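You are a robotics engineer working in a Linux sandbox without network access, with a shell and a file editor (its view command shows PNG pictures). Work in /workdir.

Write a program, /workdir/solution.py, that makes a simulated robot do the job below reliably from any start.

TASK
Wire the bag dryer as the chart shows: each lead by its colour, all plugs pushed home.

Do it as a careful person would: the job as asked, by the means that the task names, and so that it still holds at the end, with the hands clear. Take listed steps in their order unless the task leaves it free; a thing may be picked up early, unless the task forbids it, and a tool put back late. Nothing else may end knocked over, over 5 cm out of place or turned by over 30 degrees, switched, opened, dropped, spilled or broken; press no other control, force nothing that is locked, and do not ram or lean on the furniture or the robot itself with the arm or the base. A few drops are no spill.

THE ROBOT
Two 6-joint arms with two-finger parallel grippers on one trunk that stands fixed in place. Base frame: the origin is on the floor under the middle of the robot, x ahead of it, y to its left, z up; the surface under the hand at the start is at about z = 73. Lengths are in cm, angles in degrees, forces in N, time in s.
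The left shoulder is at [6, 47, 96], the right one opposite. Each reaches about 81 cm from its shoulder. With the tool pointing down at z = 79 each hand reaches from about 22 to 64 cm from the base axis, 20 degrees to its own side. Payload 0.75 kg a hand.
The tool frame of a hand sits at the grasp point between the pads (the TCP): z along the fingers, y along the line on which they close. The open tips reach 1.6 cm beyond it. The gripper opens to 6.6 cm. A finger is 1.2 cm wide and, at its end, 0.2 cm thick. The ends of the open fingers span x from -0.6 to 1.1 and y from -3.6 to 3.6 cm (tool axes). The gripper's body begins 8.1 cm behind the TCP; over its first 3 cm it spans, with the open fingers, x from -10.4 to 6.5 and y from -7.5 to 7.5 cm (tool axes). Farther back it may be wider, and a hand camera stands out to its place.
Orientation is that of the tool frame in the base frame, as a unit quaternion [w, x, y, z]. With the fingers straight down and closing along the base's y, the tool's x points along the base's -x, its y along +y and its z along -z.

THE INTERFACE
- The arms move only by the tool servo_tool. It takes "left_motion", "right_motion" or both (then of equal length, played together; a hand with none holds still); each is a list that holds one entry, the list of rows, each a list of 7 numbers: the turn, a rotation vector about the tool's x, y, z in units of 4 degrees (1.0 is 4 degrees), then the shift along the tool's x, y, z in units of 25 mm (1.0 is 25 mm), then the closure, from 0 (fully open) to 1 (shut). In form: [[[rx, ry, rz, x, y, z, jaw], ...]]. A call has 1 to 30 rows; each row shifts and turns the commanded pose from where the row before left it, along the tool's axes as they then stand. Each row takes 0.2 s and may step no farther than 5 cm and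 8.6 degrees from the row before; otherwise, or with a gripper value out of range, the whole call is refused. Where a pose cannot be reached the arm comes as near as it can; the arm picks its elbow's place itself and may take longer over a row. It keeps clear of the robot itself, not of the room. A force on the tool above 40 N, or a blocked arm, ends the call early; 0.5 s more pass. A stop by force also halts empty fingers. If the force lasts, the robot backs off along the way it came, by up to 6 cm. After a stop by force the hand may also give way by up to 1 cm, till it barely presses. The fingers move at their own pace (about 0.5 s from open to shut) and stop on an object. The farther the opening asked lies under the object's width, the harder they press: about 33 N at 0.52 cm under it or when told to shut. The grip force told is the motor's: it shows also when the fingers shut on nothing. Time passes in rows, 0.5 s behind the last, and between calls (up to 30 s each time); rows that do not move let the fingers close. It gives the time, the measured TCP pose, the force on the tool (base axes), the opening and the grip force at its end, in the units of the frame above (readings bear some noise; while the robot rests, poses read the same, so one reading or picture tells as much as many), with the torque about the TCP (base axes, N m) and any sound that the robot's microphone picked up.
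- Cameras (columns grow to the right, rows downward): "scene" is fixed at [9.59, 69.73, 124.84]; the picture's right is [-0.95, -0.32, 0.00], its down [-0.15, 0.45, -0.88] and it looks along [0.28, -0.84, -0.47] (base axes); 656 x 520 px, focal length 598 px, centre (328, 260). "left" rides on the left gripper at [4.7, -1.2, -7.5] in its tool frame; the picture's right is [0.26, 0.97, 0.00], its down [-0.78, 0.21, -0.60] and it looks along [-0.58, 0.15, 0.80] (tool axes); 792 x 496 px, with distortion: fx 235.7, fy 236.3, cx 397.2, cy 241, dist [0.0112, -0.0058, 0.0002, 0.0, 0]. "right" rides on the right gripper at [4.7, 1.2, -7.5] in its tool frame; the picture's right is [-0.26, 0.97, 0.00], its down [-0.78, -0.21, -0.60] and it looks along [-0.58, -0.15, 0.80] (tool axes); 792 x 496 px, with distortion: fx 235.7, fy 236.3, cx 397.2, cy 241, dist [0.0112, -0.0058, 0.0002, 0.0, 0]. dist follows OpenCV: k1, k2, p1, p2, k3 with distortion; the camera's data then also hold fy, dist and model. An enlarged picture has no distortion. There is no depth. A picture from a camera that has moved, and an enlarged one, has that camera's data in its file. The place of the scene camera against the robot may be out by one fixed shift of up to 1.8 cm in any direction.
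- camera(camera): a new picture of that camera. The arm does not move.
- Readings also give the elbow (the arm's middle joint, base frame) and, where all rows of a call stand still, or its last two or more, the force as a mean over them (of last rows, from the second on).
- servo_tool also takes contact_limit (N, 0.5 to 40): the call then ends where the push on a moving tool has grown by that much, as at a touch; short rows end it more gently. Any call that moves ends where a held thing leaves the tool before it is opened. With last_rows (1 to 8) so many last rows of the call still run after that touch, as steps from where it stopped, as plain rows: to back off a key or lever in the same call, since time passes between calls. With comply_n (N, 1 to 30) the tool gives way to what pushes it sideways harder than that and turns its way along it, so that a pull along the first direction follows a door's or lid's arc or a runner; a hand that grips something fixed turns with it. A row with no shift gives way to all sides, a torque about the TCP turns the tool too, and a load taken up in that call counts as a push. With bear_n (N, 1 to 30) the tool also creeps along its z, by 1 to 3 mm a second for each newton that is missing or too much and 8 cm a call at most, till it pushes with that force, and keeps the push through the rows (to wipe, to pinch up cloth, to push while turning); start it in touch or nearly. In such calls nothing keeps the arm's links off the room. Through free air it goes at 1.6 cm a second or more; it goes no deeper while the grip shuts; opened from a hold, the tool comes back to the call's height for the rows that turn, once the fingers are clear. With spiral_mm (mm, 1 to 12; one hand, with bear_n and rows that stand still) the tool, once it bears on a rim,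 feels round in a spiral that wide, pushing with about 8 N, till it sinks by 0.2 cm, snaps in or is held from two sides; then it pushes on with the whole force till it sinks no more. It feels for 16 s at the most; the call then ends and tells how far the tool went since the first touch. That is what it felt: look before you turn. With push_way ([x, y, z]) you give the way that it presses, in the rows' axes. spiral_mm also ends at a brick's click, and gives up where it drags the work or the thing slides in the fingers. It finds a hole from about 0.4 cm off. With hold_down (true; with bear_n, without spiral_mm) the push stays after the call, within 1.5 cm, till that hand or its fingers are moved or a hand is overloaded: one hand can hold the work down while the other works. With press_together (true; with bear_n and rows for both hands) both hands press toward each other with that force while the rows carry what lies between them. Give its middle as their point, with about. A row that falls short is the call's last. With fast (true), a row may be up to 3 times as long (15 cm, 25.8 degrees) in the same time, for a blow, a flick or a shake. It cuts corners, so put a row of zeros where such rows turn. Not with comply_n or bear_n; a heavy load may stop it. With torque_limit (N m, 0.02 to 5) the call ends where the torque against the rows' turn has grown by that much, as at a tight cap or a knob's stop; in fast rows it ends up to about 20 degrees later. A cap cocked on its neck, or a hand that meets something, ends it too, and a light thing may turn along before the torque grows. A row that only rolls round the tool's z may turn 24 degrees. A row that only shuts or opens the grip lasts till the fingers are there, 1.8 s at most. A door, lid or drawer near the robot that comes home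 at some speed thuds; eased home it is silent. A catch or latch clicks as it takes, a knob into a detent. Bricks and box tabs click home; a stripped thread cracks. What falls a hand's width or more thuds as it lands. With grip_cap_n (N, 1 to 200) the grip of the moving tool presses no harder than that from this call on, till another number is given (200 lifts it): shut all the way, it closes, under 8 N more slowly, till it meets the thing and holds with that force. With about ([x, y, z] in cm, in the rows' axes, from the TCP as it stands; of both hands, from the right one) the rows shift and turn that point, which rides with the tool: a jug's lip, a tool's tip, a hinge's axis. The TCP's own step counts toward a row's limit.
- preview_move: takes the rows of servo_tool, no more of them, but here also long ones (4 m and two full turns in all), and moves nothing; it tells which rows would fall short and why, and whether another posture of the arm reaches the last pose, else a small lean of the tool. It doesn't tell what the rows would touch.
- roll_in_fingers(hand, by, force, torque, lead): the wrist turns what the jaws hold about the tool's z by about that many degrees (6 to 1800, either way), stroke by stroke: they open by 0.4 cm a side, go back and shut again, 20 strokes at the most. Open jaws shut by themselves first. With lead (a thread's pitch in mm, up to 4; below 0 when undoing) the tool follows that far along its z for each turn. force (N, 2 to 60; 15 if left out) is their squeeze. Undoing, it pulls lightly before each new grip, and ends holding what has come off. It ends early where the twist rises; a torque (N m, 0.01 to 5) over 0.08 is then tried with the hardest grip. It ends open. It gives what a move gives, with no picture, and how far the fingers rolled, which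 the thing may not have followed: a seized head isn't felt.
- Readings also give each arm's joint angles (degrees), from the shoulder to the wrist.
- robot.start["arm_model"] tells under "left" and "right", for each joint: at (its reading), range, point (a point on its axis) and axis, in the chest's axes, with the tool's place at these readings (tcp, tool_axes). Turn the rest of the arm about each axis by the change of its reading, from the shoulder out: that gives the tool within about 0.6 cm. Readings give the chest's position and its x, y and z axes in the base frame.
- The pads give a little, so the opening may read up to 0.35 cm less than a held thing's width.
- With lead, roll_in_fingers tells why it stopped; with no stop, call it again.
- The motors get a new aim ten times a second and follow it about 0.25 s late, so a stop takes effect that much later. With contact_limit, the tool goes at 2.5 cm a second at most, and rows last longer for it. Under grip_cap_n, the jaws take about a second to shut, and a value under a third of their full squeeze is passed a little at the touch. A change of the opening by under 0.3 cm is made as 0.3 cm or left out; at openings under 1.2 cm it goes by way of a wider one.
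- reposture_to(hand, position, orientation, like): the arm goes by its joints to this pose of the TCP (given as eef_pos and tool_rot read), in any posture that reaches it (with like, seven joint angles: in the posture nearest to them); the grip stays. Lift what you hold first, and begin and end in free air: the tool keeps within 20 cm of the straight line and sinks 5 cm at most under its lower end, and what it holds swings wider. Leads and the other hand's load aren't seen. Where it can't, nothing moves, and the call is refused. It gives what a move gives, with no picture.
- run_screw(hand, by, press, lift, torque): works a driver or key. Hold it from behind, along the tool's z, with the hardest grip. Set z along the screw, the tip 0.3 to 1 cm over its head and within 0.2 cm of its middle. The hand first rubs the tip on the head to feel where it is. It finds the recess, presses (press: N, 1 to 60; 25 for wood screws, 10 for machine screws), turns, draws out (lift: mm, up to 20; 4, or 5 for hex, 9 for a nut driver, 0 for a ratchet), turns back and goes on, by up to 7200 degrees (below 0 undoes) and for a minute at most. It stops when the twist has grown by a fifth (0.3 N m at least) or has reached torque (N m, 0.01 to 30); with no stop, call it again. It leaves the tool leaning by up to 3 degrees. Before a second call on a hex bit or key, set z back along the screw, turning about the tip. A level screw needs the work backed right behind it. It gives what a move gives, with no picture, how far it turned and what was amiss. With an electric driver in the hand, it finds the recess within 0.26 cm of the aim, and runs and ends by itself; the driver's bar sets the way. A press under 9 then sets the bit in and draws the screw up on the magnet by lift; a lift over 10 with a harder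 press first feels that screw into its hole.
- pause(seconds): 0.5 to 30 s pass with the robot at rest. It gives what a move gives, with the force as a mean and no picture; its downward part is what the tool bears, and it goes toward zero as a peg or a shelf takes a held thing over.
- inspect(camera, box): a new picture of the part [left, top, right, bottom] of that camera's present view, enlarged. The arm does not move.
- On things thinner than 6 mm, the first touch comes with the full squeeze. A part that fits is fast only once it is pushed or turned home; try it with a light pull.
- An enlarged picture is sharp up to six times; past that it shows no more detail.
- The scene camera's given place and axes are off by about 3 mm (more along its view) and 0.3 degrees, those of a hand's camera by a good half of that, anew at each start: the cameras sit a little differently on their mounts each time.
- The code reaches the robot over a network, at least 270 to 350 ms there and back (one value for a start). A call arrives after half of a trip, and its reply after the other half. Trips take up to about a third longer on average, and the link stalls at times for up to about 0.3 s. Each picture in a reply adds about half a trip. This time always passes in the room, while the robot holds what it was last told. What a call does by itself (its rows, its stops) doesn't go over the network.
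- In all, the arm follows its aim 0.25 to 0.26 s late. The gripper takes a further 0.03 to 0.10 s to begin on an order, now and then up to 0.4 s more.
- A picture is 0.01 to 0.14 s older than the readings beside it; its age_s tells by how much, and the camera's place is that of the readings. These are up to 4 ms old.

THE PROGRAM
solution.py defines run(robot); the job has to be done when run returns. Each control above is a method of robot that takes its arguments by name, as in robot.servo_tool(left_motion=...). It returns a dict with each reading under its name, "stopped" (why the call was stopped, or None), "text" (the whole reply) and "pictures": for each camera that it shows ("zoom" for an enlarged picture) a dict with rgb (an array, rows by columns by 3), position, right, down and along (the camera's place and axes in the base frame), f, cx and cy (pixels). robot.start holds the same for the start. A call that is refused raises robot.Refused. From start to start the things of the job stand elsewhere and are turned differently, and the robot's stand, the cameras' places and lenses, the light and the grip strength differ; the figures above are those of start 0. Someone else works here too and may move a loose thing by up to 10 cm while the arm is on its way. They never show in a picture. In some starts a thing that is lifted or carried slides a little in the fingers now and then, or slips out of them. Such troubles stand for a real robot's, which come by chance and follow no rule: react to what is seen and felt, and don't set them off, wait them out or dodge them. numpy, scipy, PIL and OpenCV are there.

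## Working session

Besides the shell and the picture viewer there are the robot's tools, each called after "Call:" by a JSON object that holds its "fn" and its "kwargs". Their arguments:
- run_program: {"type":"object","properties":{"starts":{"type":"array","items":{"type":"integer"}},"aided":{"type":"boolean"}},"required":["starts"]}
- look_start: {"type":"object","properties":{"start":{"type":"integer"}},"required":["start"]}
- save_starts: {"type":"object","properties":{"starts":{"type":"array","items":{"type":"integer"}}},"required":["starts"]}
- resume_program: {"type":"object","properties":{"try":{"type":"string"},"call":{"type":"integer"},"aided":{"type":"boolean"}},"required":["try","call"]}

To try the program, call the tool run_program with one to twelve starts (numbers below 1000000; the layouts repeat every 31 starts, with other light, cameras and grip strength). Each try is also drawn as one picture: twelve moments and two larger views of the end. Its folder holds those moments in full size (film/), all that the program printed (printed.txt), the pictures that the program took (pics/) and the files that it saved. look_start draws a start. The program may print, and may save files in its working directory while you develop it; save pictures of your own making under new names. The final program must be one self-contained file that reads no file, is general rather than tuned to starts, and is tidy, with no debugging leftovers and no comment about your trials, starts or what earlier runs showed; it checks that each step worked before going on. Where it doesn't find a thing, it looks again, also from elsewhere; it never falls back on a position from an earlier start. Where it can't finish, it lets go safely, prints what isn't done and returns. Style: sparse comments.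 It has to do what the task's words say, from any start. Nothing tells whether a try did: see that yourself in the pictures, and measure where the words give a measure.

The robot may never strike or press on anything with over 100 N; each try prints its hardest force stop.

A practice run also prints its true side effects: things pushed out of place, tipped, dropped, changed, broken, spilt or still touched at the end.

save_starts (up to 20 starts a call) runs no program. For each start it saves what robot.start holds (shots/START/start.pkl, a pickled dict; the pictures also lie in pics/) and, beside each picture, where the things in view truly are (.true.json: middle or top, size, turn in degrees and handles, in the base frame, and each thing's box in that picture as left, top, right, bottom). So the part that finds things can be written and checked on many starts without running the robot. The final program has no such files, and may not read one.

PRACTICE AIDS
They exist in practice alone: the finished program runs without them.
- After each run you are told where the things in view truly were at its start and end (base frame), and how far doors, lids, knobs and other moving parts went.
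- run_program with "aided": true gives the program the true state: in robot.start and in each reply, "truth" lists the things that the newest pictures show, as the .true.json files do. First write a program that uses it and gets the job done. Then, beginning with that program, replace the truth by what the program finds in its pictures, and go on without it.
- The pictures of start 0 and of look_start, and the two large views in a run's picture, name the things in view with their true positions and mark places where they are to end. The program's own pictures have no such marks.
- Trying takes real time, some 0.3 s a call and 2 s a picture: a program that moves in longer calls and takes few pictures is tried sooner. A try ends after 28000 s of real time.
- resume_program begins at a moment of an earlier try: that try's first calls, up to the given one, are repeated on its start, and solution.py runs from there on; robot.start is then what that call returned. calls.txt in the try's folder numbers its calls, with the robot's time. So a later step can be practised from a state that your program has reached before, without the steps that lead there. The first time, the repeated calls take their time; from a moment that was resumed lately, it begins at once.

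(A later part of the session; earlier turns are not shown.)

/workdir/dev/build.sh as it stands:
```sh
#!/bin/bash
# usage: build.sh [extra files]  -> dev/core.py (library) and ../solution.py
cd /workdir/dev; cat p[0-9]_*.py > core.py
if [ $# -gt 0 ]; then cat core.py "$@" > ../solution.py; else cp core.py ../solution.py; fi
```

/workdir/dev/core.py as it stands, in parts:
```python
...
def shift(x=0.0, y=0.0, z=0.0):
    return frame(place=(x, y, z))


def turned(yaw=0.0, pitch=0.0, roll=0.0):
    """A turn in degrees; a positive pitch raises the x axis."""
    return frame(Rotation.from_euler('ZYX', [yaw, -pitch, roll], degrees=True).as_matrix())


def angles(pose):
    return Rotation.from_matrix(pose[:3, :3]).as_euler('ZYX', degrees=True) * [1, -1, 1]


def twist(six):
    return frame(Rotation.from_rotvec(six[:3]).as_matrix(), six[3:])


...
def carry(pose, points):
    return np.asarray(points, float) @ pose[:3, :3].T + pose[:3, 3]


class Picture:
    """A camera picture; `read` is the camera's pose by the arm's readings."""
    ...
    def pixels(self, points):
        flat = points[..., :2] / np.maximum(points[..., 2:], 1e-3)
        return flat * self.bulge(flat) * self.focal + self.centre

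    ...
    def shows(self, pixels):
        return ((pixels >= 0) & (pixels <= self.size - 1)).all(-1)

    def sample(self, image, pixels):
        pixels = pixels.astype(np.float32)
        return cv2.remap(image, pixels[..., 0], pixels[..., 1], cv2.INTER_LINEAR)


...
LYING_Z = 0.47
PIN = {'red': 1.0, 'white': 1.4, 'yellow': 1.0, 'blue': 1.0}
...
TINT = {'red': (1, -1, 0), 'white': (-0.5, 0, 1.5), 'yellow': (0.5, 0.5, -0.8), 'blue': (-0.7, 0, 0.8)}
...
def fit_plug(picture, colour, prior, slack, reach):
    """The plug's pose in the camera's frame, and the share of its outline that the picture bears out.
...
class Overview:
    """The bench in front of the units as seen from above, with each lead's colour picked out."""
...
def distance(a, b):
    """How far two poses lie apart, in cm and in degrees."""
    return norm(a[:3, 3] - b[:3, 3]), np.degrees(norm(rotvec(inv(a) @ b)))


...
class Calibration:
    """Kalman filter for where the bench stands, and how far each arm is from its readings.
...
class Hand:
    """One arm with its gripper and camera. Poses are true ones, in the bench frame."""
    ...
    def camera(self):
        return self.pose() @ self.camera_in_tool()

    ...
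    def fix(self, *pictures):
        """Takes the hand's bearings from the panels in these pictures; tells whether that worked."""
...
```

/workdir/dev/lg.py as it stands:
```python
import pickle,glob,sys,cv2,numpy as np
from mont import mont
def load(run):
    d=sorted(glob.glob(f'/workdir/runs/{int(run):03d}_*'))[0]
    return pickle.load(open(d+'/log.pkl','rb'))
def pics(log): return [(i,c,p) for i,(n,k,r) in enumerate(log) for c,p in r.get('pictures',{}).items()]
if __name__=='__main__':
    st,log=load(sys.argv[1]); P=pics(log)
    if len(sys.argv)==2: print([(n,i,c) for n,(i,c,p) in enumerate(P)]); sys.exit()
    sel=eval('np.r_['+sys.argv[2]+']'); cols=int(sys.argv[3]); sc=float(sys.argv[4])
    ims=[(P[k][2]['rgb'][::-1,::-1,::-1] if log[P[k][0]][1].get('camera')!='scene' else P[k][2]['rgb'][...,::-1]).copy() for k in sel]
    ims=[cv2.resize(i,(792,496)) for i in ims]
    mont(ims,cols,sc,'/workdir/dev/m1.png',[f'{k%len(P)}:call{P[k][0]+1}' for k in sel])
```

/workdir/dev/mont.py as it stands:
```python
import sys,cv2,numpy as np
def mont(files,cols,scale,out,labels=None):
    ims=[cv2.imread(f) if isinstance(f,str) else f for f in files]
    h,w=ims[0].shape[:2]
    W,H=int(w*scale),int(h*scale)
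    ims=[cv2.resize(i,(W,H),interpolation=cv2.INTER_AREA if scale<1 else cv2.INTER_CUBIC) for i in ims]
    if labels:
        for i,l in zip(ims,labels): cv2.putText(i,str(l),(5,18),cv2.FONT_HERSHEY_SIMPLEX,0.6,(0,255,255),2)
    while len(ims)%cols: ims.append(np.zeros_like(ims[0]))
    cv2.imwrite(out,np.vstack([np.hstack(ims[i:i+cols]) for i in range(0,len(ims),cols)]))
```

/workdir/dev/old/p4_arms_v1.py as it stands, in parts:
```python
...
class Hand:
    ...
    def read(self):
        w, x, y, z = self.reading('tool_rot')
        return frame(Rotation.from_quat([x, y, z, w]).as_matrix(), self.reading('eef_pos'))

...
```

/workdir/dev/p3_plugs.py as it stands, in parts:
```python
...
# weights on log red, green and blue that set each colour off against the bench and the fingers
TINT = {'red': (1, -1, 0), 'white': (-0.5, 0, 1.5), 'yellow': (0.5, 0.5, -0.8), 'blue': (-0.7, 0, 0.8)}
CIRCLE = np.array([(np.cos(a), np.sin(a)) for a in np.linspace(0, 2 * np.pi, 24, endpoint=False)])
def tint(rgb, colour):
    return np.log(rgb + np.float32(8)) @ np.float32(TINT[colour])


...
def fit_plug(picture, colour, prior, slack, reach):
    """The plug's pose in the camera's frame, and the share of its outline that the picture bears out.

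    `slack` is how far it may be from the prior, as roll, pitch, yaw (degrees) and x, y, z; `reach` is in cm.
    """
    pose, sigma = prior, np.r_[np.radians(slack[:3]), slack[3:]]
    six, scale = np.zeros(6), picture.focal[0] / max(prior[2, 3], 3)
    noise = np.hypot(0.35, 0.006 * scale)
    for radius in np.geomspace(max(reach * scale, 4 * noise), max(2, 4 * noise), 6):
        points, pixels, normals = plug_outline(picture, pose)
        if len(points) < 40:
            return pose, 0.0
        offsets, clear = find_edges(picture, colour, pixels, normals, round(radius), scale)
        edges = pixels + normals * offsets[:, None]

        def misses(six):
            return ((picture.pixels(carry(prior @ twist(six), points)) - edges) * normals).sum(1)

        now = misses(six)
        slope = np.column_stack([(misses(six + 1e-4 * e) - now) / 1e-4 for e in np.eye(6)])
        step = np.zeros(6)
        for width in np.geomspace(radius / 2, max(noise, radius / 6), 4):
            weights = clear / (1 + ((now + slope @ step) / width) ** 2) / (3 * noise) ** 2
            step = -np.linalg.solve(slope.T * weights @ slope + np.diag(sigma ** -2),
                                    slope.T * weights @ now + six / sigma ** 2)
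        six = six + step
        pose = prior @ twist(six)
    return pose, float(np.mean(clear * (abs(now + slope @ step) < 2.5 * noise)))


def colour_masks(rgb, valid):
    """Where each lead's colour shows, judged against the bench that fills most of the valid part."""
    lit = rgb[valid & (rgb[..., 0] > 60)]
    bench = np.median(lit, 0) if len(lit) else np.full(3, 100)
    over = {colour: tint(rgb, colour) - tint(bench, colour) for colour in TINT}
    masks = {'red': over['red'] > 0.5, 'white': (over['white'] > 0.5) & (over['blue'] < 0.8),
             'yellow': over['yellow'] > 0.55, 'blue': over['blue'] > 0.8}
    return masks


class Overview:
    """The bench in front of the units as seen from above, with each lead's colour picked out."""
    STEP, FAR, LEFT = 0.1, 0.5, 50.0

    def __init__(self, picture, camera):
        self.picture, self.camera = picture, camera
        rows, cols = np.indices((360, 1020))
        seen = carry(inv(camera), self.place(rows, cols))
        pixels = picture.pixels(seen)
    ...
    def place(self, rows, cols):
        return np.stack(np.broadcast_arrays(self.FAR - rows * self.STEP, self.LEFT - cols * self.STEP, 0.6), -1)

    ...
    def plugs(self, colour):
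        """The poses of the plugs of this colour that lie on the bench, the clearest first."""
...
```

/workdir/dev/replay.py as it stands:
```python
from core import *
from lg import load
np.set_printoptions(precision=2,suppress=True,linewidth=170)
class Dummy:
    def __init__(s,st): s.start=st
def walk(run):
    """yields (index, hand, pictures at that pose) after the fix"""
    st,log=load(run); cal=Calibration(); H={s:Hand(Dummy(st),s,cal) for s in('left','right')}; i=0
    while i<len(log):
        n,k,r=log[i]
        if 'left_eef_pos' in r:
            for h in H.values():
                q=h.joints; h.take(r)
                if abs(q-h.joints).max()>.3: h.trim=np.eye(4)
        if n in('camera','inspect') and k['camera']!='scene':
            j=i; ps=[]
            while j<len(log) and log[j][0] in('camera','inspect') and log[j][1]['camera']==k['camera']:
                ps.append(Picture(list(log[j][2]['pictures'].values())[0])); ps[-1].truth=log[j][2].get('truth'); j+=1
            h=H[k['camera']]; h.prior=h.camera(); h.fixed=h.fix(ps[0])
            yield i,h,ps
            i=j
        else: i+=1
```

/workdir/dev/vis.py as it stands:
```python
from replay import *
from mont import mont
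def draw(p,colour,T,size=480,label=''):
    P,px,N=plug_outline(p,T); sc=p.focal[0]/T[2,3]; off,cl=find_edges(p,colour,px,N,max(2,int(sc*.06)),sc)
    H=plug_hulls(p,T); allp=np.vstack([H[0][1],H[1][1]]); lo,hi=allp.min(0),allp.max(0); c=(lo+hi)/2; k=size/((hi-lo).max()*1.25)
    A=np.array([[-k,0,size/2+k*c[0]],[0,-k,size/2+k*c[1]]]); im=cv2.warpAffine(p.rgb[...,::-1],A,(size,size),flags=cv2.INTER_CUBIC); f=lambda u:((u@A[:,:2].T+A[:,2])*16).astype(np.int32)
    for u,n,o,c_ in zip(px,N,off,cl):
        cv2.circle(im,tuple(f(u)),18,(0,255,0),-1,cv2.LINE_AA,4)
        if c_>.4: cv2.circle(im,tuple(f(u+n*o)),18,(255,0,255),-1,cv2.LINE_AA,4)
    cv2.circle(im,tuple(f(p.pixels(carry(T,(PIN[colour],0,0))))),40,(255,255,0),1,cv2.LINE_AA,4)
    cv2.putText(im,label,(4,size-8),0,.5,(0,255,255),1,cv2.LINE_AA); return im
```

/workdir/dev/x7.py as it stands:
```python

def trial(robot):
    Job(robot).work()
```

View /workdir/dev/m1.png

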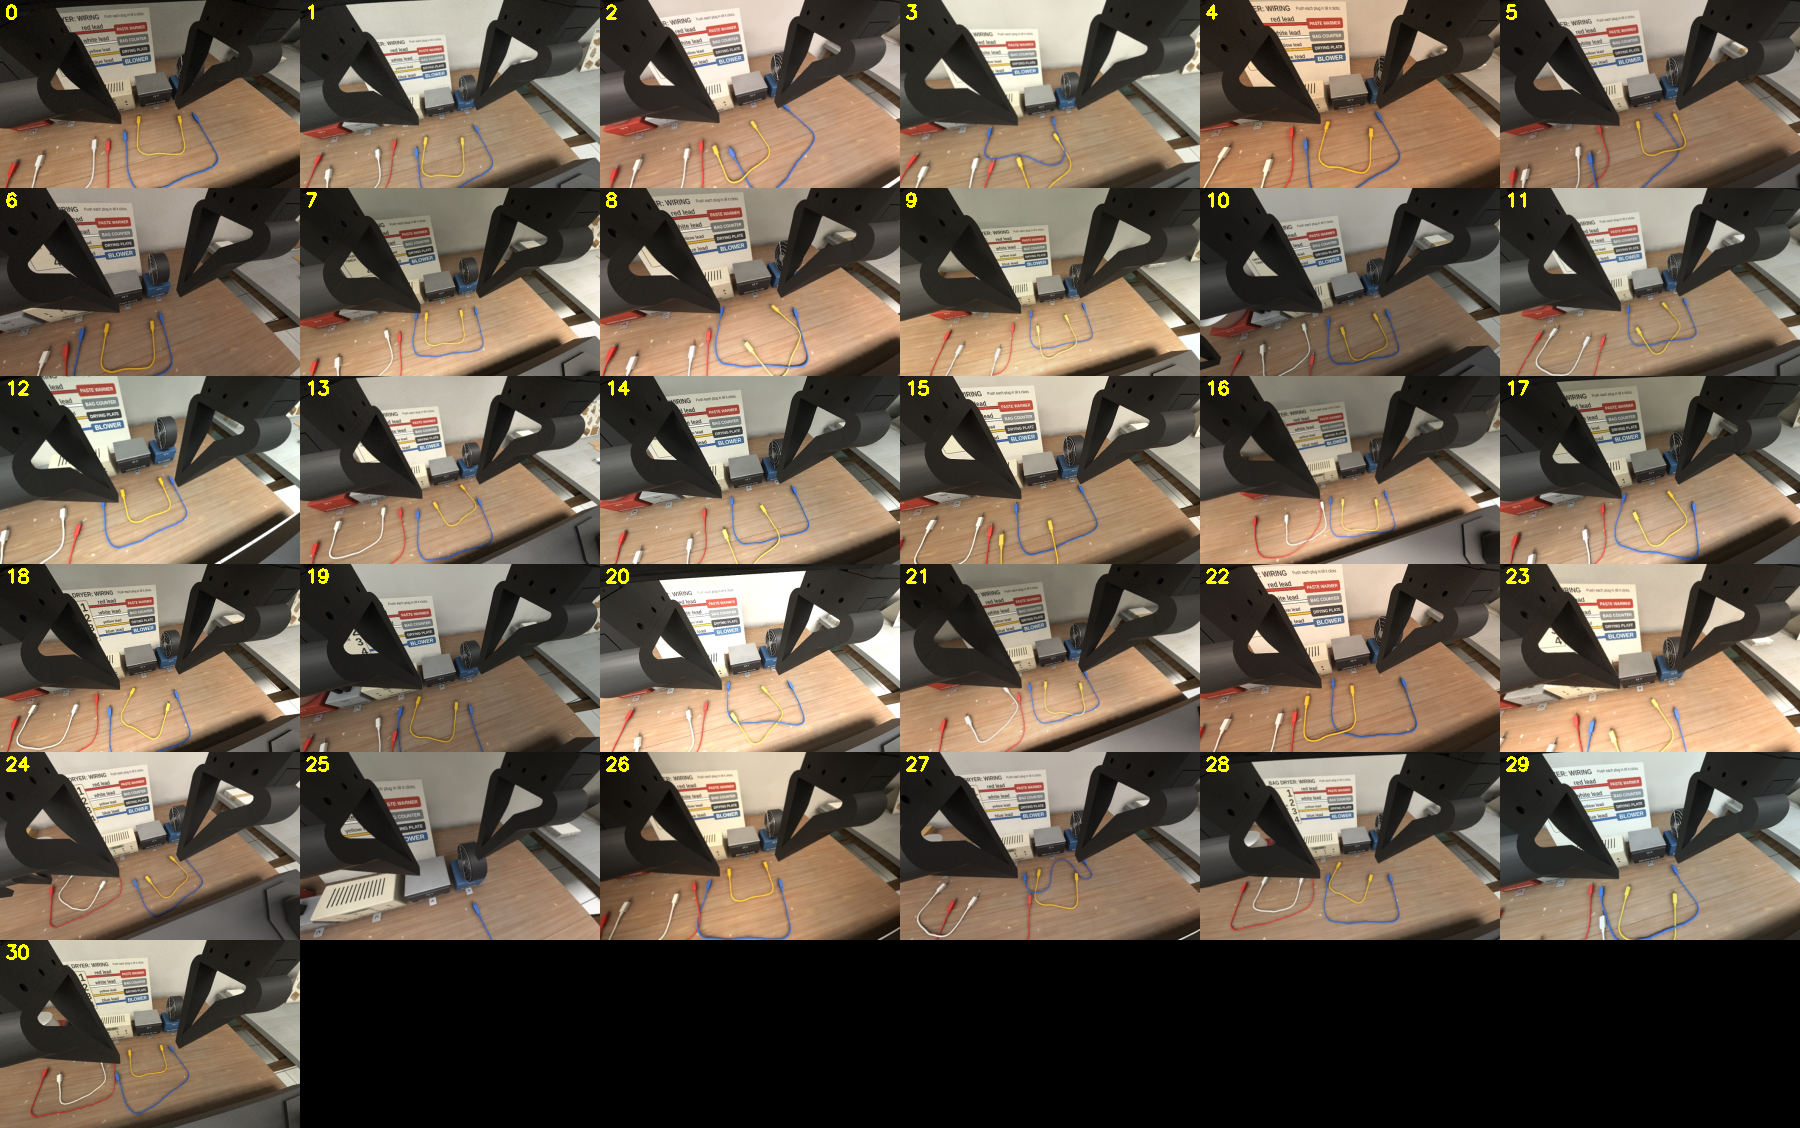

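```bash
cd /workdir/dev && cat layouts.py; ls ../shots/0 ../shots/0/pics; python3 -c "
import json
d=json.load(open('/workdir/shots/0/pics/000_right.true.json'))
print(json.dumps(d)[:3500])"
```

```text
from replay import *
import pickle
def layout(k):
    st=pickle.load(open(f'/workdir/shots/{k}/start.pkl','rb'))
    import json,glob
    T={}
    for f in glob.glob(f'/workdir/shots/{k}/pics/*.true.json'):
        d=json.load(open(f)); d=d if isinstance(d,list) else d.get('things',d)
        for t in d: T[(t['name'],tuple(t['centre']))]=t
    return st,list(T.values())
if __name__=='__main__':
  for k in range(31):
    st,T=layout(k); c=[t for t in T if t['name']=='wiring chart']
    s=''
    for col in('red','white','yellow','blue'):
        s+=' '+col[0].upper()+' '+' '.join(f"({t['centre'][0]:.0f},{t['centre'][1]:.0f})" for t in sorted([t for t in T if t['name']==col+' plug'],key=lambda t:-t['centre'][1]))+''.join([f" {t['yaw']+90:.0f}°" for t in T if t['name']==col+' plug'][:1])
    print(k,c and (c[0]['centre'][:2],c[0]['yaw']+90),s,{t['name'] for t in T if not any(w in t['name'] for w in('plug','lead','chart'))} or '')
../shots/0:
pics
start.pkl

../shots/0/pics:
000_left.json
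000_left.png
000_left.true.json
000_right.json
000_right.png
000_right.true.json
000_scene.json
000_scene.png
000_scene.true.json
{"time_s": 0.0, "things": [{"name": "red lead", "centre": [24.5, 15.0, 73.2], "corners": [[33.8, 1.5, 73.6], [33.6, 28.5, 73.6], [22.3, 27.5, 73.2], [22.7, 2.6, 73.2]], "top_z": 73.6, "box": [505, -39, 798, 95]}, {"name": "red plug", "centre": [36.0, 1.5, 73.6], "size": [1.3, 1.2, 4.8], "yaw": -90.0, "tilt": 90, "foot_top_z": [73.0, 74.2], "box": [499, 88, 514, 132]}, {"name": "red plug", "centre": [35.8, 28.5, 73.6], "size": [1.3, 1.2, 4.8], "yaw": -90.0, "tilt": 90, "foot_top_z": [73.0, 74.2], "box": [738, 22, 776, 78]}, {"name": "white lead", "centre": [28.7, 13.1, 73.3], "corners": [[35.2, 5.7, 73.6], [34.2, 21.2, 73.6], [26.8, 20.0, 73.2], [27.8, 6.0, 73.2]], "top_z": 73.6, "box": [541, -38, 724, 95]}, {"name": "white plug", "centre": [37.6, 5.9, 73.6], "size": [1.3, 1.2, 5.2], "yaw": -86.0, "tilt": 90, "foot_top_z": [73.0, 74.2], "box": [534, 93, 551, 139]}, {"name": "white plug", "centre": [36.6, 21.4, 73.6], "size": [1.3, 1.2, 5.2], "yaw": -86.0, "tilt": 90, "foot_top_z": [73.0, 74.2], "box": [672, 46, 702, 100]}, {"name": "yellow lead", "centre": [32.6, -15.2, 73.3], "corners": [[40.2, -8.9, 73.6], [32.3, -8.1, 73.2], [29.3, -21.6, 73.2], [36.9, -24.1, 73.6]], "top_z": 73.6, "box": [303, 86, 431, 165]}, {"name": "yellow plug", "centre": [42.4, -9.4, 73.6], "size": [1.3, 1.2, 4.8], "yaw": -102.0, "tilt": 90, "foot_top_z": [73.0, 74.2], "box": [420, 163, 431, 194]}, {"name": "yellow plug", "centre": [39.1, -24.5, 73.6], "size": [1.3, 1.2, 4.8], "yaw": -102.0, "tilt": 90, "foot_top_z": [73.0, 74.2], "box": [311, 164, 325, 195]}, {"name": "blue lead", "centre": [26.8, -17.8, 73.2], "corners": [[36.3, -31.0, 73.6], [35.5, -4.0, 73.6], [24.2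, -5.9, 73.2], [24.9, -30.4, 73.2]], "top_z": 73.6, "box": [215, -12, 462, 172]}, {"name": "blue plug", "centre": [37.7, -4.0, 73.6], "size": [1.3, 1.2, 4.8], "yaw": -88.0, "tilt": 90, "foot_top_z": [73.0, 74.2], "box": [455, 116, 468, 155]}, {"name": "blue plug", "centre": [38.5, -31.0, 73.6], "size": [1.3, 1.2, 4.8], "yaw": -88.0, "tilt": 90, "foot_top_z": [73.0, 74.2], "box": [265, 170, 285, 201]}, {"name": "wiring chart", "centre": [70.4, -0.6, 86.3], "size": [42.0, 19.3, 26.5], "yaw": -88.0, "tilt": 0, "foot_top_z": [73.0, 99.5], "box": [380, 259, 645, 477]}]}
```

```bash
cd /workdir/dev && cat > t19.py <<'E'
from vis import *
ims=[]
for i,h,ps in walk(13):
    if i<18: continue
    v=Overview(ps[0],h.camera())
    im=np.zeros((360,1020,3),np.uint8); im[v.valid]=40
    for c,b in dict(red=(0,0,255),white=(255,255,255),yellow=(0,255,255),blue=(255,0,0)).items(): im[v.masks[c]]=b
    ims.append(im)
    if i==21:
        out=[]
        for y,x,a in((-9,-6.5,-12),(-24.6,-7.6,-12)):
            for dx in(0,):
                T,sh=fit_plug(ps[0],'yellow',inv(h.camera())@shift(x,y,LYING_Z)@turned(a),(4,4,20,1,.7,.25),.7)
                print((h.camera()@T)[:3,3],sh); out.append(draw(ps[0],'yellow',T))
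        cv2.imwrite('m2.png',np.hstack(out))
mont(ims,2,.9,'m1.png')
E
python3 t19.py
```

```text
[-6.82 -8.87  0.39] 0.18454796693346523
[ -7.46 -25.02   0.28] 0.47706422018348627
```

View /workdir/dev/m1.png

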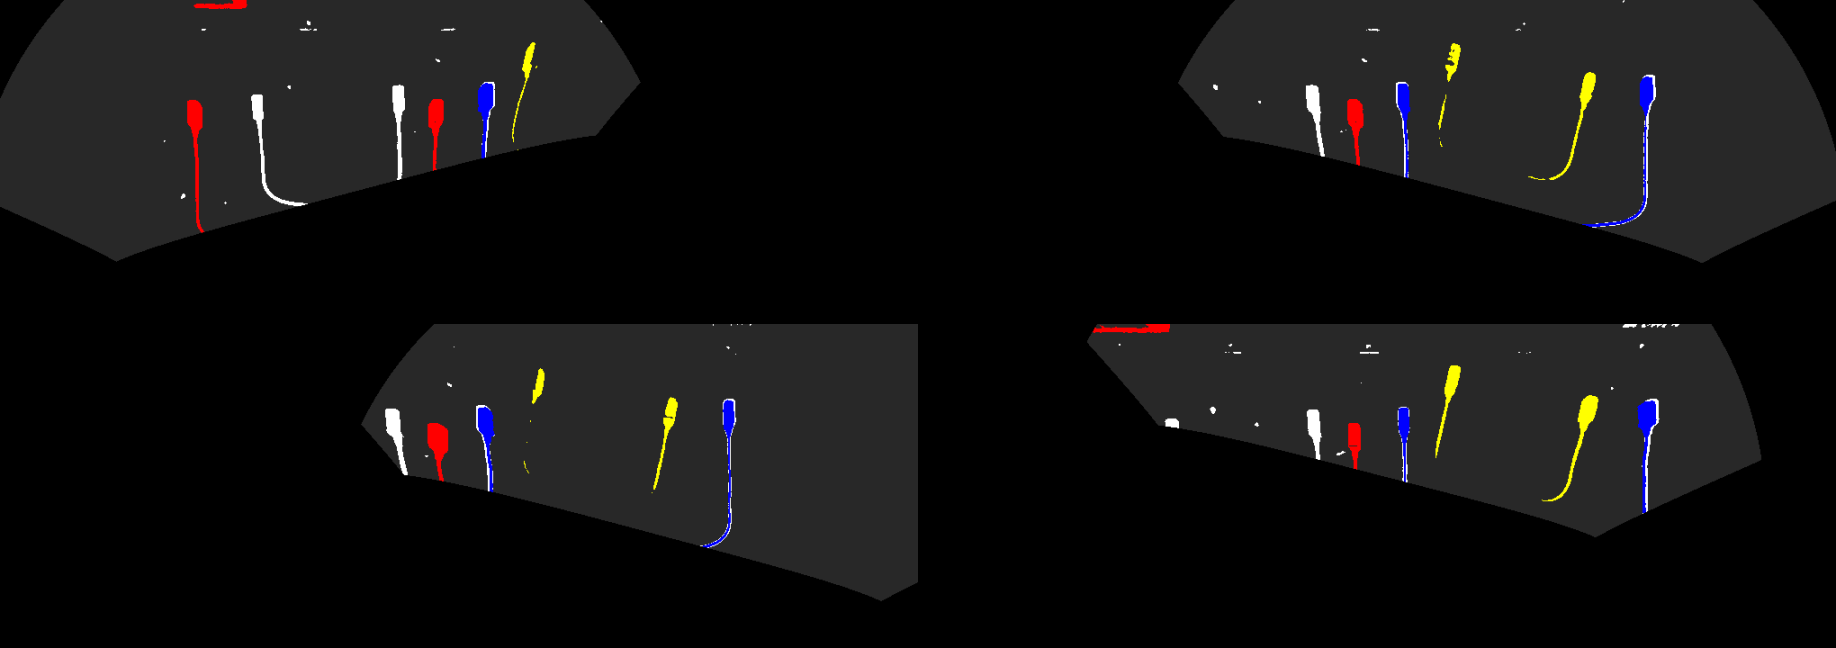

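View /workdir/dev/m2.png

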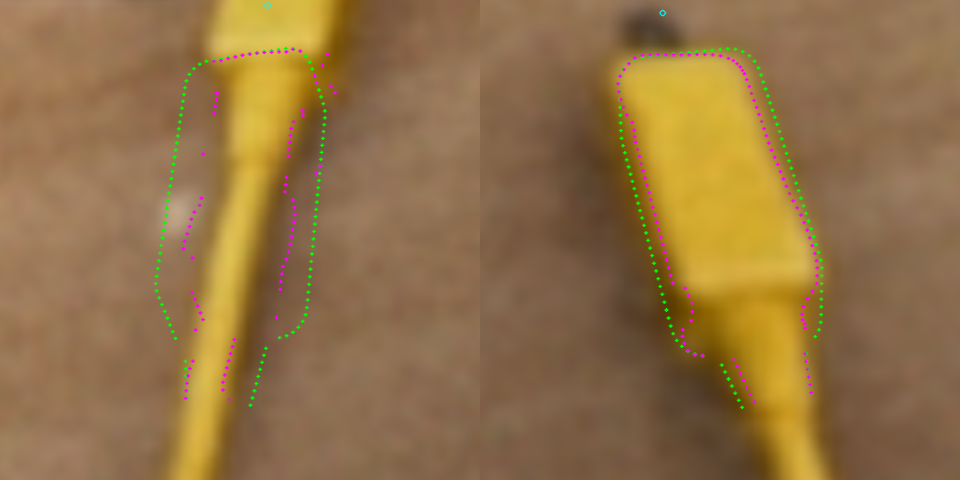

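```bash
cd /workdir/dev && cat > t20.py <<'E'
from replay import *
import pickle,json
out=[]
for s in range(31):
    st=pickle.load(open(f'/workdir/shots/{s}/start.pkl','rb'))
    cal=Calibration()
    for side in('left','right'):
        h=Hand(Dummy(st),side,cal); p=Picture(st['pictures'][side])
        ok=h.fix(p)
        T=json.load(open(f'/workdir/shots/{s}/pics/000_{side}.true.json'))['things']
        out.append((s,side,ok,h.camera(),[t for t in T if 'plug' in t['name']]))
        print(s,side,ok,end='; ',flush=True)
pickle.dump(out,open('startfix.pkl','wb'))
E
time python3 t20.py
```

```text
0 left False; 0 right False; 1 left False; 1 right False; 2 left False; 2 right False; 3 left False; 3 right False; 4 left False; 4 right False; 5 left False; 5 right False; 6 left False; 6 right False; 7 left False; 7 right False; 8 left False; 8 right False; 9 left False; 9 right False; 10 left False; 10 right False; 11 left False; 11 right False; 12 left False; 12 right False; 13 left False; 13 right False; 14 left False; 14 right False; 15 left False; 15 right False; 16 left False; 16 right False; 17 left False; 17 right False; 18 left False; 18 right False; 19 left False; 19 right False; 20 left False; 20 right False; 21 left False; 21 right False; 22 left False; 22 right False; 23 left False; 23 right False; 24 left False; 24 right False; 25 left False; 25 right False; 26 left False; 26 right False; 27 left False; 27 right False; 28 left False; 28 right False; 29 left False; 29 right False; 30 left False; 30 right False; 
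real	0m28.840s
user	0m28.860s
sys	0m0.535s
```

```bash
cd /workdir/dev && cat > t20.py <<'E'
from replay import *
import pickle,json
out=[]
B=shift(50,0,73.13)
def truepose(t):
    c=t['name'].split()[0]; L=t['size'][2]
    return inv(B)@shift(*t['centre'])@turned(t['yaw']+90)@shift(L/2-PIN[c])
for s in range(31):
    st=pickle.load(open(f'/workdir/shots/{s}/start.pkl','rb'))
    for side in('left','right'):
        p=Picture(st['pictures'][side])
        T=[t for t in json.load(open(f'/workdir/shots/{s}/pics/000_{side}.true.json'))['things'] if 'plug' in t['name']]
        if len(T)<2: continue
        cam=inv(B)@p.read
        def res(six):
            r=[]
            for t in T:
                L=t['size'][2]; P=inv(B)@shift(*t['centre'])@turned(t['yaw']+90)
                px=p.pixels(carry(inv(cam@twist(six))@P,list(product((-L/2,L/2),(-.65,.65),(-.6,.6)))))
                r+=list((px.min(0)+px.max(0))/2+.5-(np.array(t['box'][:2])+t['box'][2:])/2)
            return np.r_[r,six[:3]/.05,six[3:]/.7]
        f=least_squares(res,np.zeros(6),loss='soft_l1')
        out.append((s,side,cam@twist(f.x),[(t['name'].split()[0],truepose(t)) for t in T]))
        print(s,side,len(T),round(np.std(f.fun),1),np.degrees(norm(f.x[:3])).round(1),end='; ')
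pickle.dump(out,open('startfix.pkl','wb'))
E
time python3 t20.py
cat > t21.py <<'E'
from replay import *
import pickle
from mont import mont
D=pickle.load(open('startfix.pkl','rb')); ims=[]
for s,side,cam,T in D:
    st=pickle.load(open(f'/workdir/shots/{s}/start.pkl','rb')); p=Picture(st['pictures'][side])
    if side!='right' and s not in(12,20,23): continue
    for c in TINT:
        P=[P for k,P in T if k==c and p.shows(p.pixels(carry(inv(cam)@P,(-1.5,0,0)))) and p.pixels(carry(inv(cam)@P,(-1.5,0,0)))[1]<200]
        if P:
            u=p.pixels(carry(inv(cam)@P[0],(-1.8,0,0))); ims.append(cv2.getRectSubPix(p.rgb,(50,50),tuple(map(float,u)))[::-1,::-1,::-1].copy())
        else: ims.append(np.zeros((50,50,3),np.uint8))
mont(ims,16,2.3,'m1.png')
E
python3 t21.py
```

```text
0 left 8 0.3 2.3; 0 right 8 0.3 2.2; 1 left 8 0.3 2.5; 1 right 8 0.4 3.0; 2 left 8 1.8 3.5; 2 right 8 0.6 3.4; 3 left 8 0.5 4.5; 3 right 8 0.4 4.0; 4 left 8 0.4 2.1; 4 right 8 0.7 3.2; 5 left 8 0.4 2.6; 5 right 8 0.3 2.1; 6 left 8 1.4 2.4; Traceback (most recent call last):
  File "/workdir/dev/t20.py", line 22, in <module>
    f=least_squares(res,np.zeros(6),loss='soft_l1')
    return func(*args, **kwargs)
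    vector_fun = VectorFunction(
        fun_wrapped,
    ...<6 lines>...
        workers=workers
    )
    self._update_fun()
    ~~~~~~~~~~~~~~~~^^
    self.f = self.fun_wrapped(xp_copy(self.x))
             ~~~~~~~~~~~~~~~~^^^^^^^^^^^^^^^^^
    return np.atleast_1d(self.fun(x))
                         ~~~~~~~~^^^
    return self.f(x, *self.args, **self.kwargs)
           ~~~~~~^^^^^^^^^^^^^^^^^^^^^^^^^^^^^^
  File "/workdir/dev/t20.py", line 20, in res
    r+=list((px.min(0)+px.max(0))/2+.5-(np.array(t['box'][:2])+t['box'][2:])/2)
                                                 ~^^^^^^^
KeyError: 'box'

real	0m1.062s
user	0m1.190s
sys	0m0.047s
Traceback (most recent call last):
  File "/workdir/dev/t21.py", line 5, in <module>
    for s,side,cam,T in D:
        ^^^^^^^^^^^^
ValueError: too many values to unpack (expected 4)
```

View /workdir/dev/m1.png

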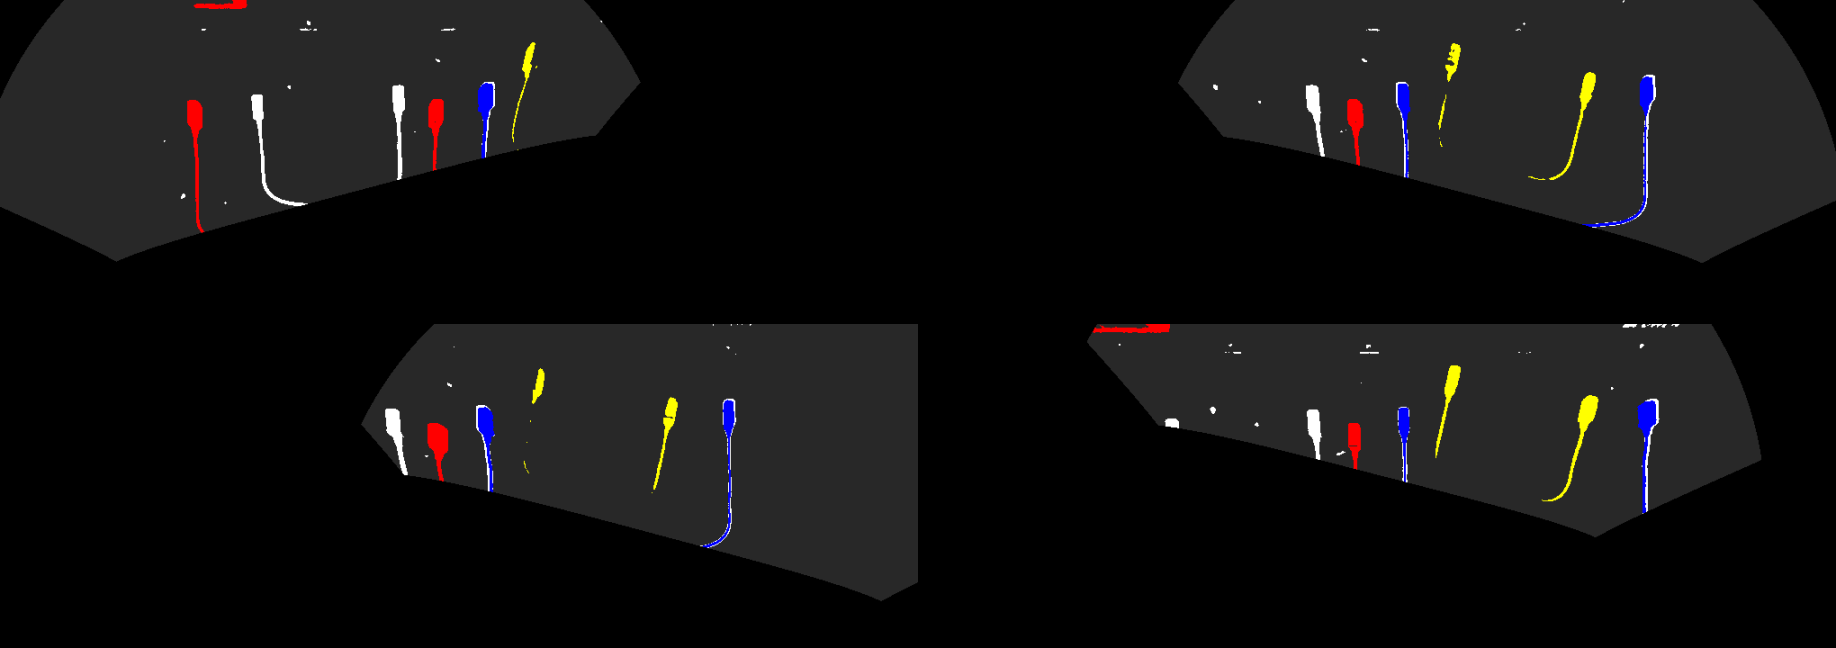

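```bash
cd /workdir/dev && sed -i "s/if 'plug' in t\['name'\]\]/if 'plug' in t['name'] and 'box' in t]/" t20.py && python3 t20.py && python3 t21.py
```

```text
0 left 8 0.3 2.3; 0 right 8 0.3 2.2; 1 left 8 0.3 2.5; 1 right 8 0.4 3.0; 2 left 8 1.8 3.5; 2 right 8 0.6 3.4; 3 left 8 0.5 4.5; 3 right 8 0.4 4.0; 4 left 8 0.4 2.1; 4 right 8 0.7 3.2; 5 left 8 0.4 2.6; 5 right 8 0.3 2.1; 6 left 8 1.4 2.4; 6 right 7 3.4 2.7; 7 left 7 0.4 2.5; 7 right 8 0.9 1.6; 8 left 7 0.3 3.3; 8 right 8 0.3 1.3; 9 left 7 1.1 2.9; 9 right 8 0.4 3.5; 10 left 7 0.8 2.6; 10 right 8 0.4 3.6; 11 left 8 0.5 3.5; 11 right 8 0.4 3.5; 12 left 8 0.3 2.1; 12 right 8 3.0 5.1; 13 left 8 0.4 1.6; 13 right 8 0.6 4.0; 14 left 8 0.3 1.9; 14 right 8 0.5 3.2; 15 left 6 5.1 5.9; 15 right 8 0.5 1.3; 16 left 8 0.4 3.0; 16 right 7 0.3 2.6; 17 left 7 0.4 2.2; 17 right 8 0.4 2.4; 18 left 8 0.4 2.5; 18 right 8 0.3 0.9; 19 left 8 0.5 4.7; 19 right 8 0.5 2.9; 20 left 8 1.7 2.3; 20 right 8 0.3 1.1; 21 left 6 1.4 7.1; 21 right 8 1.0 1.9; 22 left 7 0.5 4.7; 22 right 8 0.3 1.0; 23 left 8 2.4 2.5; 23 right 7 0.5 4.0; 24 left 8 0.4 2.9; 24 right 6 2.8 5.0; 25 left 8 1.2 4.1; 25 right 3 1.0 4.5; 26 left 8 1.3 3.6; 26 right 8 0.5 2.8; 27 left 8 1.1 3.1; 27 right 8 0.9 3.8; 28 left 8 1.4 2.1; 28 right 7 1.6 4.3; 29 left 7 0.3 2.3; 29 right 8 3.2 2.2; 30 left 8 0.5 3.5; 30 right 6 0.5 3.3; 
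```

View /workdir/dev/m1.png

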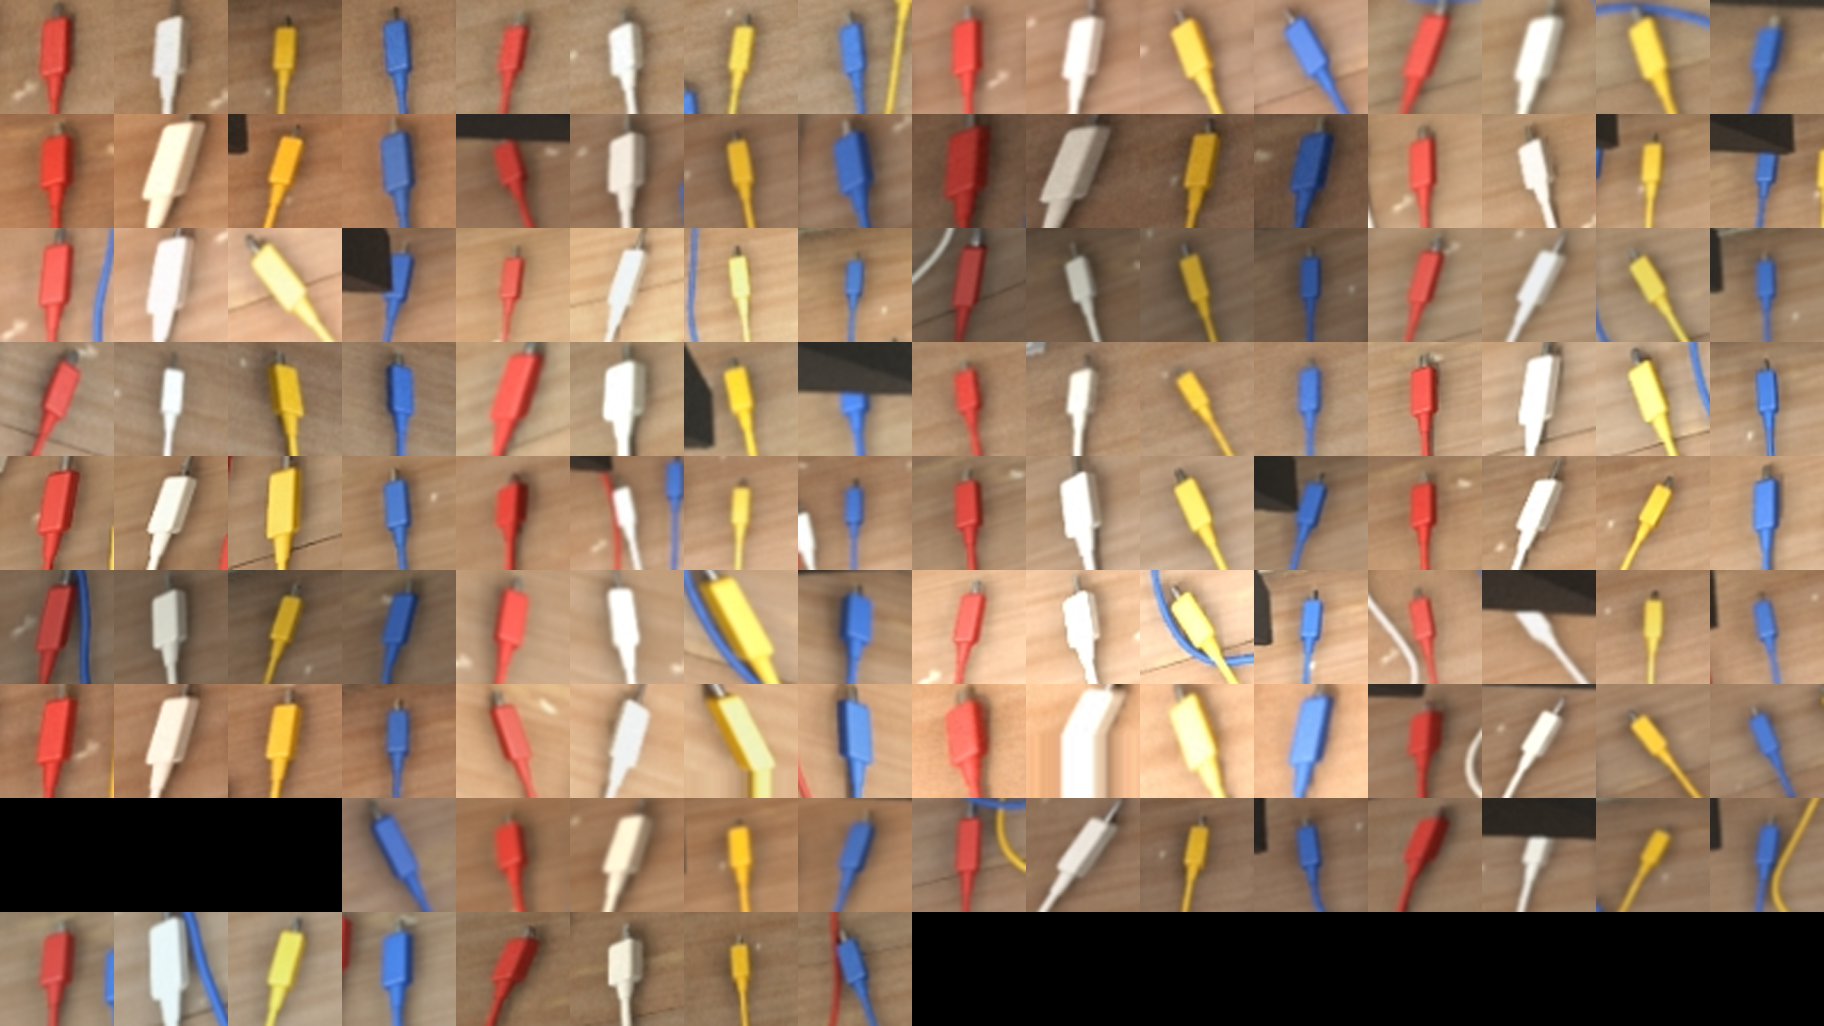

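```bash
cd /workdir/dev && cat > t22.py <<'E'
from replay import *
import pickle
D=pickle.load(open('startfix.pkl','rb')); S={c:[] for c in list(TINT)+['bench']}
rng=np.random.default_rng(0)
for s,side,cam,T in D:
    st=pickle.load(open(f'/workdir/shots/{s}/start.pkl','rb')); p=Picture(st['pictures'][side])
    rgb=cv2.GaussianBlur(p.rgb,(0,0),.6)
    g=np.stack(np.broadcast_arrays(np.arange(-20,-2,.3)[:,None],np.arange(-35,35,.3)[None],0),-1); px=p.pixels(carry(inv(cam),g)); v=p.shows(px)&(px[...,1]<200)
    a=p.sample(rgb,px)[v]; a=a[a[:,0]>60]
    if len(a)<500: continue
    bench=np.median(a,0); L=lambda x:np.log(x+8.)-np.log(bench+8)
    S['bench']+=list(L(a[rng.integers(len(a),size=200)]))
    for c,P in T:
        u=p.pixels(carry(inv(cam)@P,[[(x,y,0) for x in(-.7,-1.4,-2.1) for y in(-.3,0,.3)]]))
        if p.shows(u).all() and u[...,1].max()<190: S[c]+=list(L(p.sample(rgb,u)[0]))
im=np.full((800,1600,3),60,np.uint8)
for k in range(-10,11):
    for o in(0,800): cv2.line(im,(o+400+k*40,0),(o+400+k*40,800),(90+40*(k%5==0),)*3)
    cv2.line(im,(0,400+k*40),(1600,400+k*40),(90+40*(k%5==0),)*3)
for c,col in dict(bench=(0,160,0),red=(0,0,255),white=(255,255,255),yellow=(0,255,255),blue=(255,120,0)).items():
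    for r,g,b in S[c]:
        cv2.circle(im,(int(400+200*(r-g)),int(400-200*(g-b))),1,col,-1); cv2.circle(im,(int(1200+200*(r-b)),int(400-200*g)),1,col,-1)
cv2.imwrite('m1.png',im)
E
python3 t22.py
```

```text
(no output)
```

View /workdir/dev/m1.png

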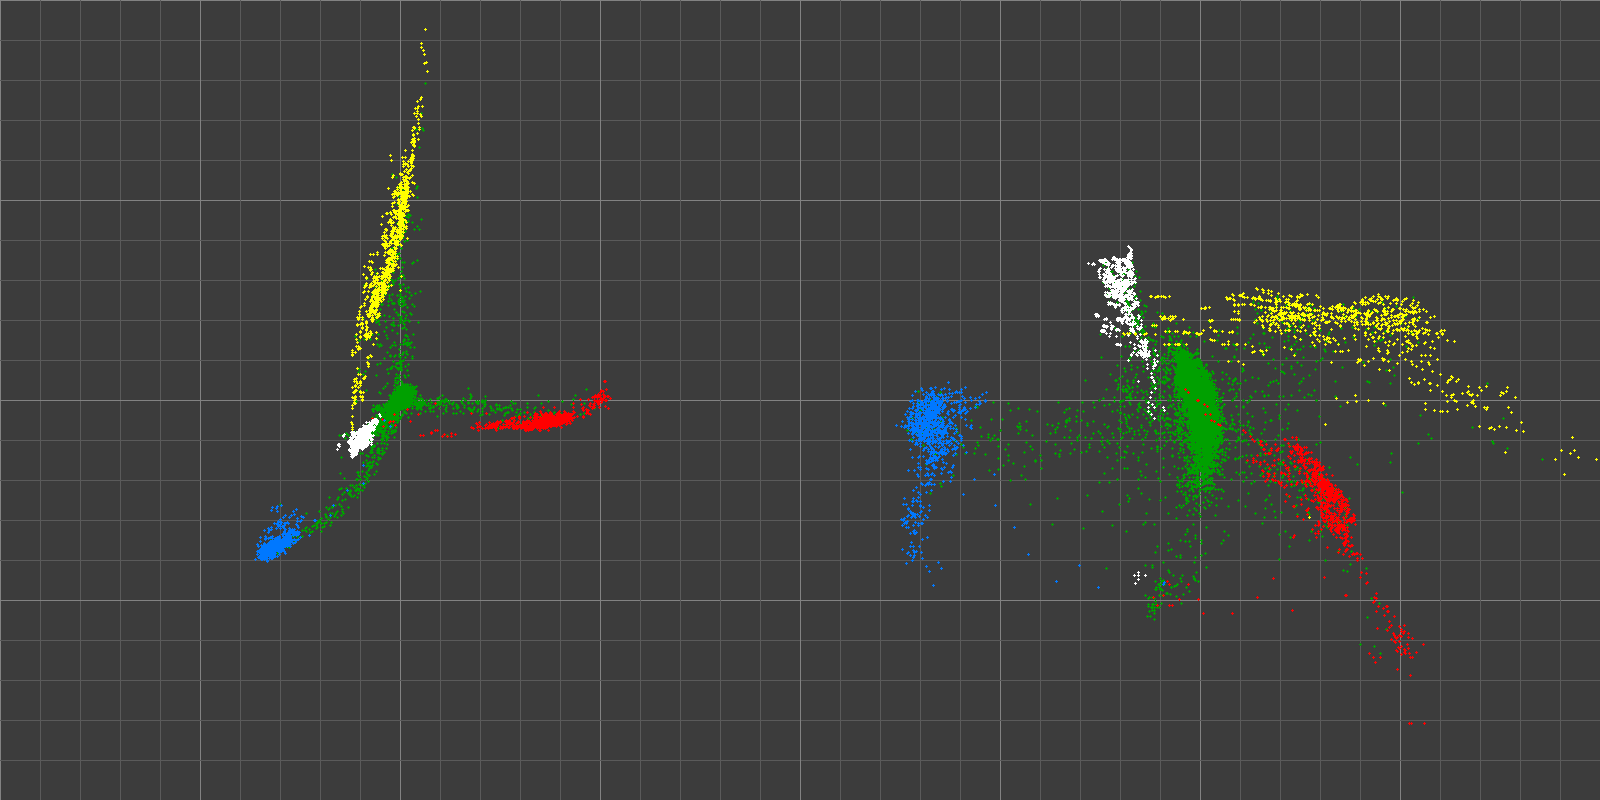

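```bash
cd /workdir/dev && python3 - <<'E'
s=open('p3_plugs.py').read()
a=s.index("    over = {colour: tint(rgb"); b=s.index("class Overview")
s=s[:a]+"""    red, green, blue = np.moveaxis(np.log((rgb + 8.0) / (bench + 8.0)), -1, 0)
    masks = {'red': red - green > 0.3, 'yellow': (2 * green - red - blue > 0.22) & (green > -0.6) & (blue - red < 0.3),
             'blue': blue - red > 0.75}
    fringe = cv2.dilate(masks['blue'].astype(np.uint8), np.ones((5, 5))) > 0
    masks['white'] = (blue - red > 0.17) & (green > -0.05) & ~masks['yellow'] & ~fringe
    return masks


"""+s[b:]
s=s.replace("'yellow': (0.5, 0.5, -0.8)","'yellow': (-0.7, 1.7, -0.85)")
s=s.replace("noise = np.hypot(0.35, 0.006 * scale)","noise = np.hypot(0.55, 0.005 * scale)")
open('p3_plugs.py','w').write(s)
E
./build.sh d_log.py x7.py
cat > t23.py <<'E'
from replay import *
from mont import mont
import pickle,time
D=pickle.load(open('startfix.pkl','rb')); R={c:[] for c in TINT}; ims=[]; t0=time.time()
for s,side,cam,T in D:
    st=pickle.load(open(f'/workdir/shots/{s}/start.pkl','rb')); p=Picture(st['pictures'][side])
    v=Overview(p,cam); bad=[]
    for c in TINT:
        F=v.plugs(c); used=set()
        for k,P in T:
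            if k!=c: continue
            u=p.pixels(carry(inv(cam)@P,[(0,0,0),(-4,0,0)]))
            vis=p.shows(u).all() and p.sample(p.rgb,u[None]).max(-1).min()>70 and distance(cam,P)[0]<38
            d=[distance(f,P)[0] for f in F]
            if d and min(d)<1.5:
                j=np.argmin(d); used.add(j); e=inv(P)@F[j]; R[c].append([*e[:3,3],angles(e)[0]])
                if abs(angles(e)[0])>15: bad.append(('yaw',c))
            elif vis: bad.append(('miss',c,P[:2,3].round(0)))
        bad+=[('false',c,F[j][:2,3].round(0)) for j in range(len(F)) if j not in used]
    if bad:
        print(s,side,bad)
        im=p.sample(p.rgb,p.pixels(carry(inv(cam),v.place(*np.indices((360,1020))))))[...,::-1]//2
        for c,b in dict(red=(0,0,255),white=(255,255,255),yellow=(0,255,255),blue=(255,0,0)).items(): im[v.masks[c]]=b
        cv2.putText(im,f'{s} {side}',(10,30),0,1,(0,255,0),2); ims.append(im[:260])
for c in R: print(c,len(R[c]),np.median(R[c],0),np.percentile(np.abs(R[c]),90,axis=0))
print(time.time()-t0)
mont(ims[:24],3,.6,'m1.png')
E
python3 t23.py
```

```text
2 left [('false', 'red', array([-11.,  -0.]))]
4 right [('false', 'blue', array([ -2., -17.]))]
5 right [('false', 'blue', array([ -2., -27.]))]
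8 right [('false', 'blue', array([ -2., -27.]))]
10 left [('false', 'white', array([-2., -2.]))]
14 right [('false', 'blue', array([ -2., -17.]))]
17 right [('false', 'blue', array([ -2., -27.]))]
18 left [('false', 'white', array([-8., 26.]))]
20 left [('false', 'red', array([-2., 23.]))]
20 right [('false', 'yellow', array([-17.,  -8.]))]
22 left [('false', 'white', array([-1., 13.])), ('false', 'white', array([-1., 18.]))]
22 right [('false', 'blue', array([ -2., -22.]))]
23 left [('miss', 'red', array([-18.,  29.])), ('false', 'white', array([-0., -0.])), ('false', 'white', array([ 0., -1.]))]
23 right [('miss', 'yellow', array([-15.,  -7.]))]
25 left [('false', 'white', array([ -3., -11.]))]
29 right [('false', 'blue', array([ -2., -22.]))]
red 67 [ 0.05  0.02 -0.03 -0.49] [0.13 0.14 0.08 2.02]
white 69 [ 0.06  0.06 -0.05 -0.03] [0.17 0.19 0.09 1.91]
yellow 67 [ 0.08 -0.04 -0.08 -0.17] [0.17 0.22 0.12 2.53]
blue 68 [ 0.05  0.01 -0.02  0.29] [0.13 0.15 0.06 2.49]
18.71707272529602
```

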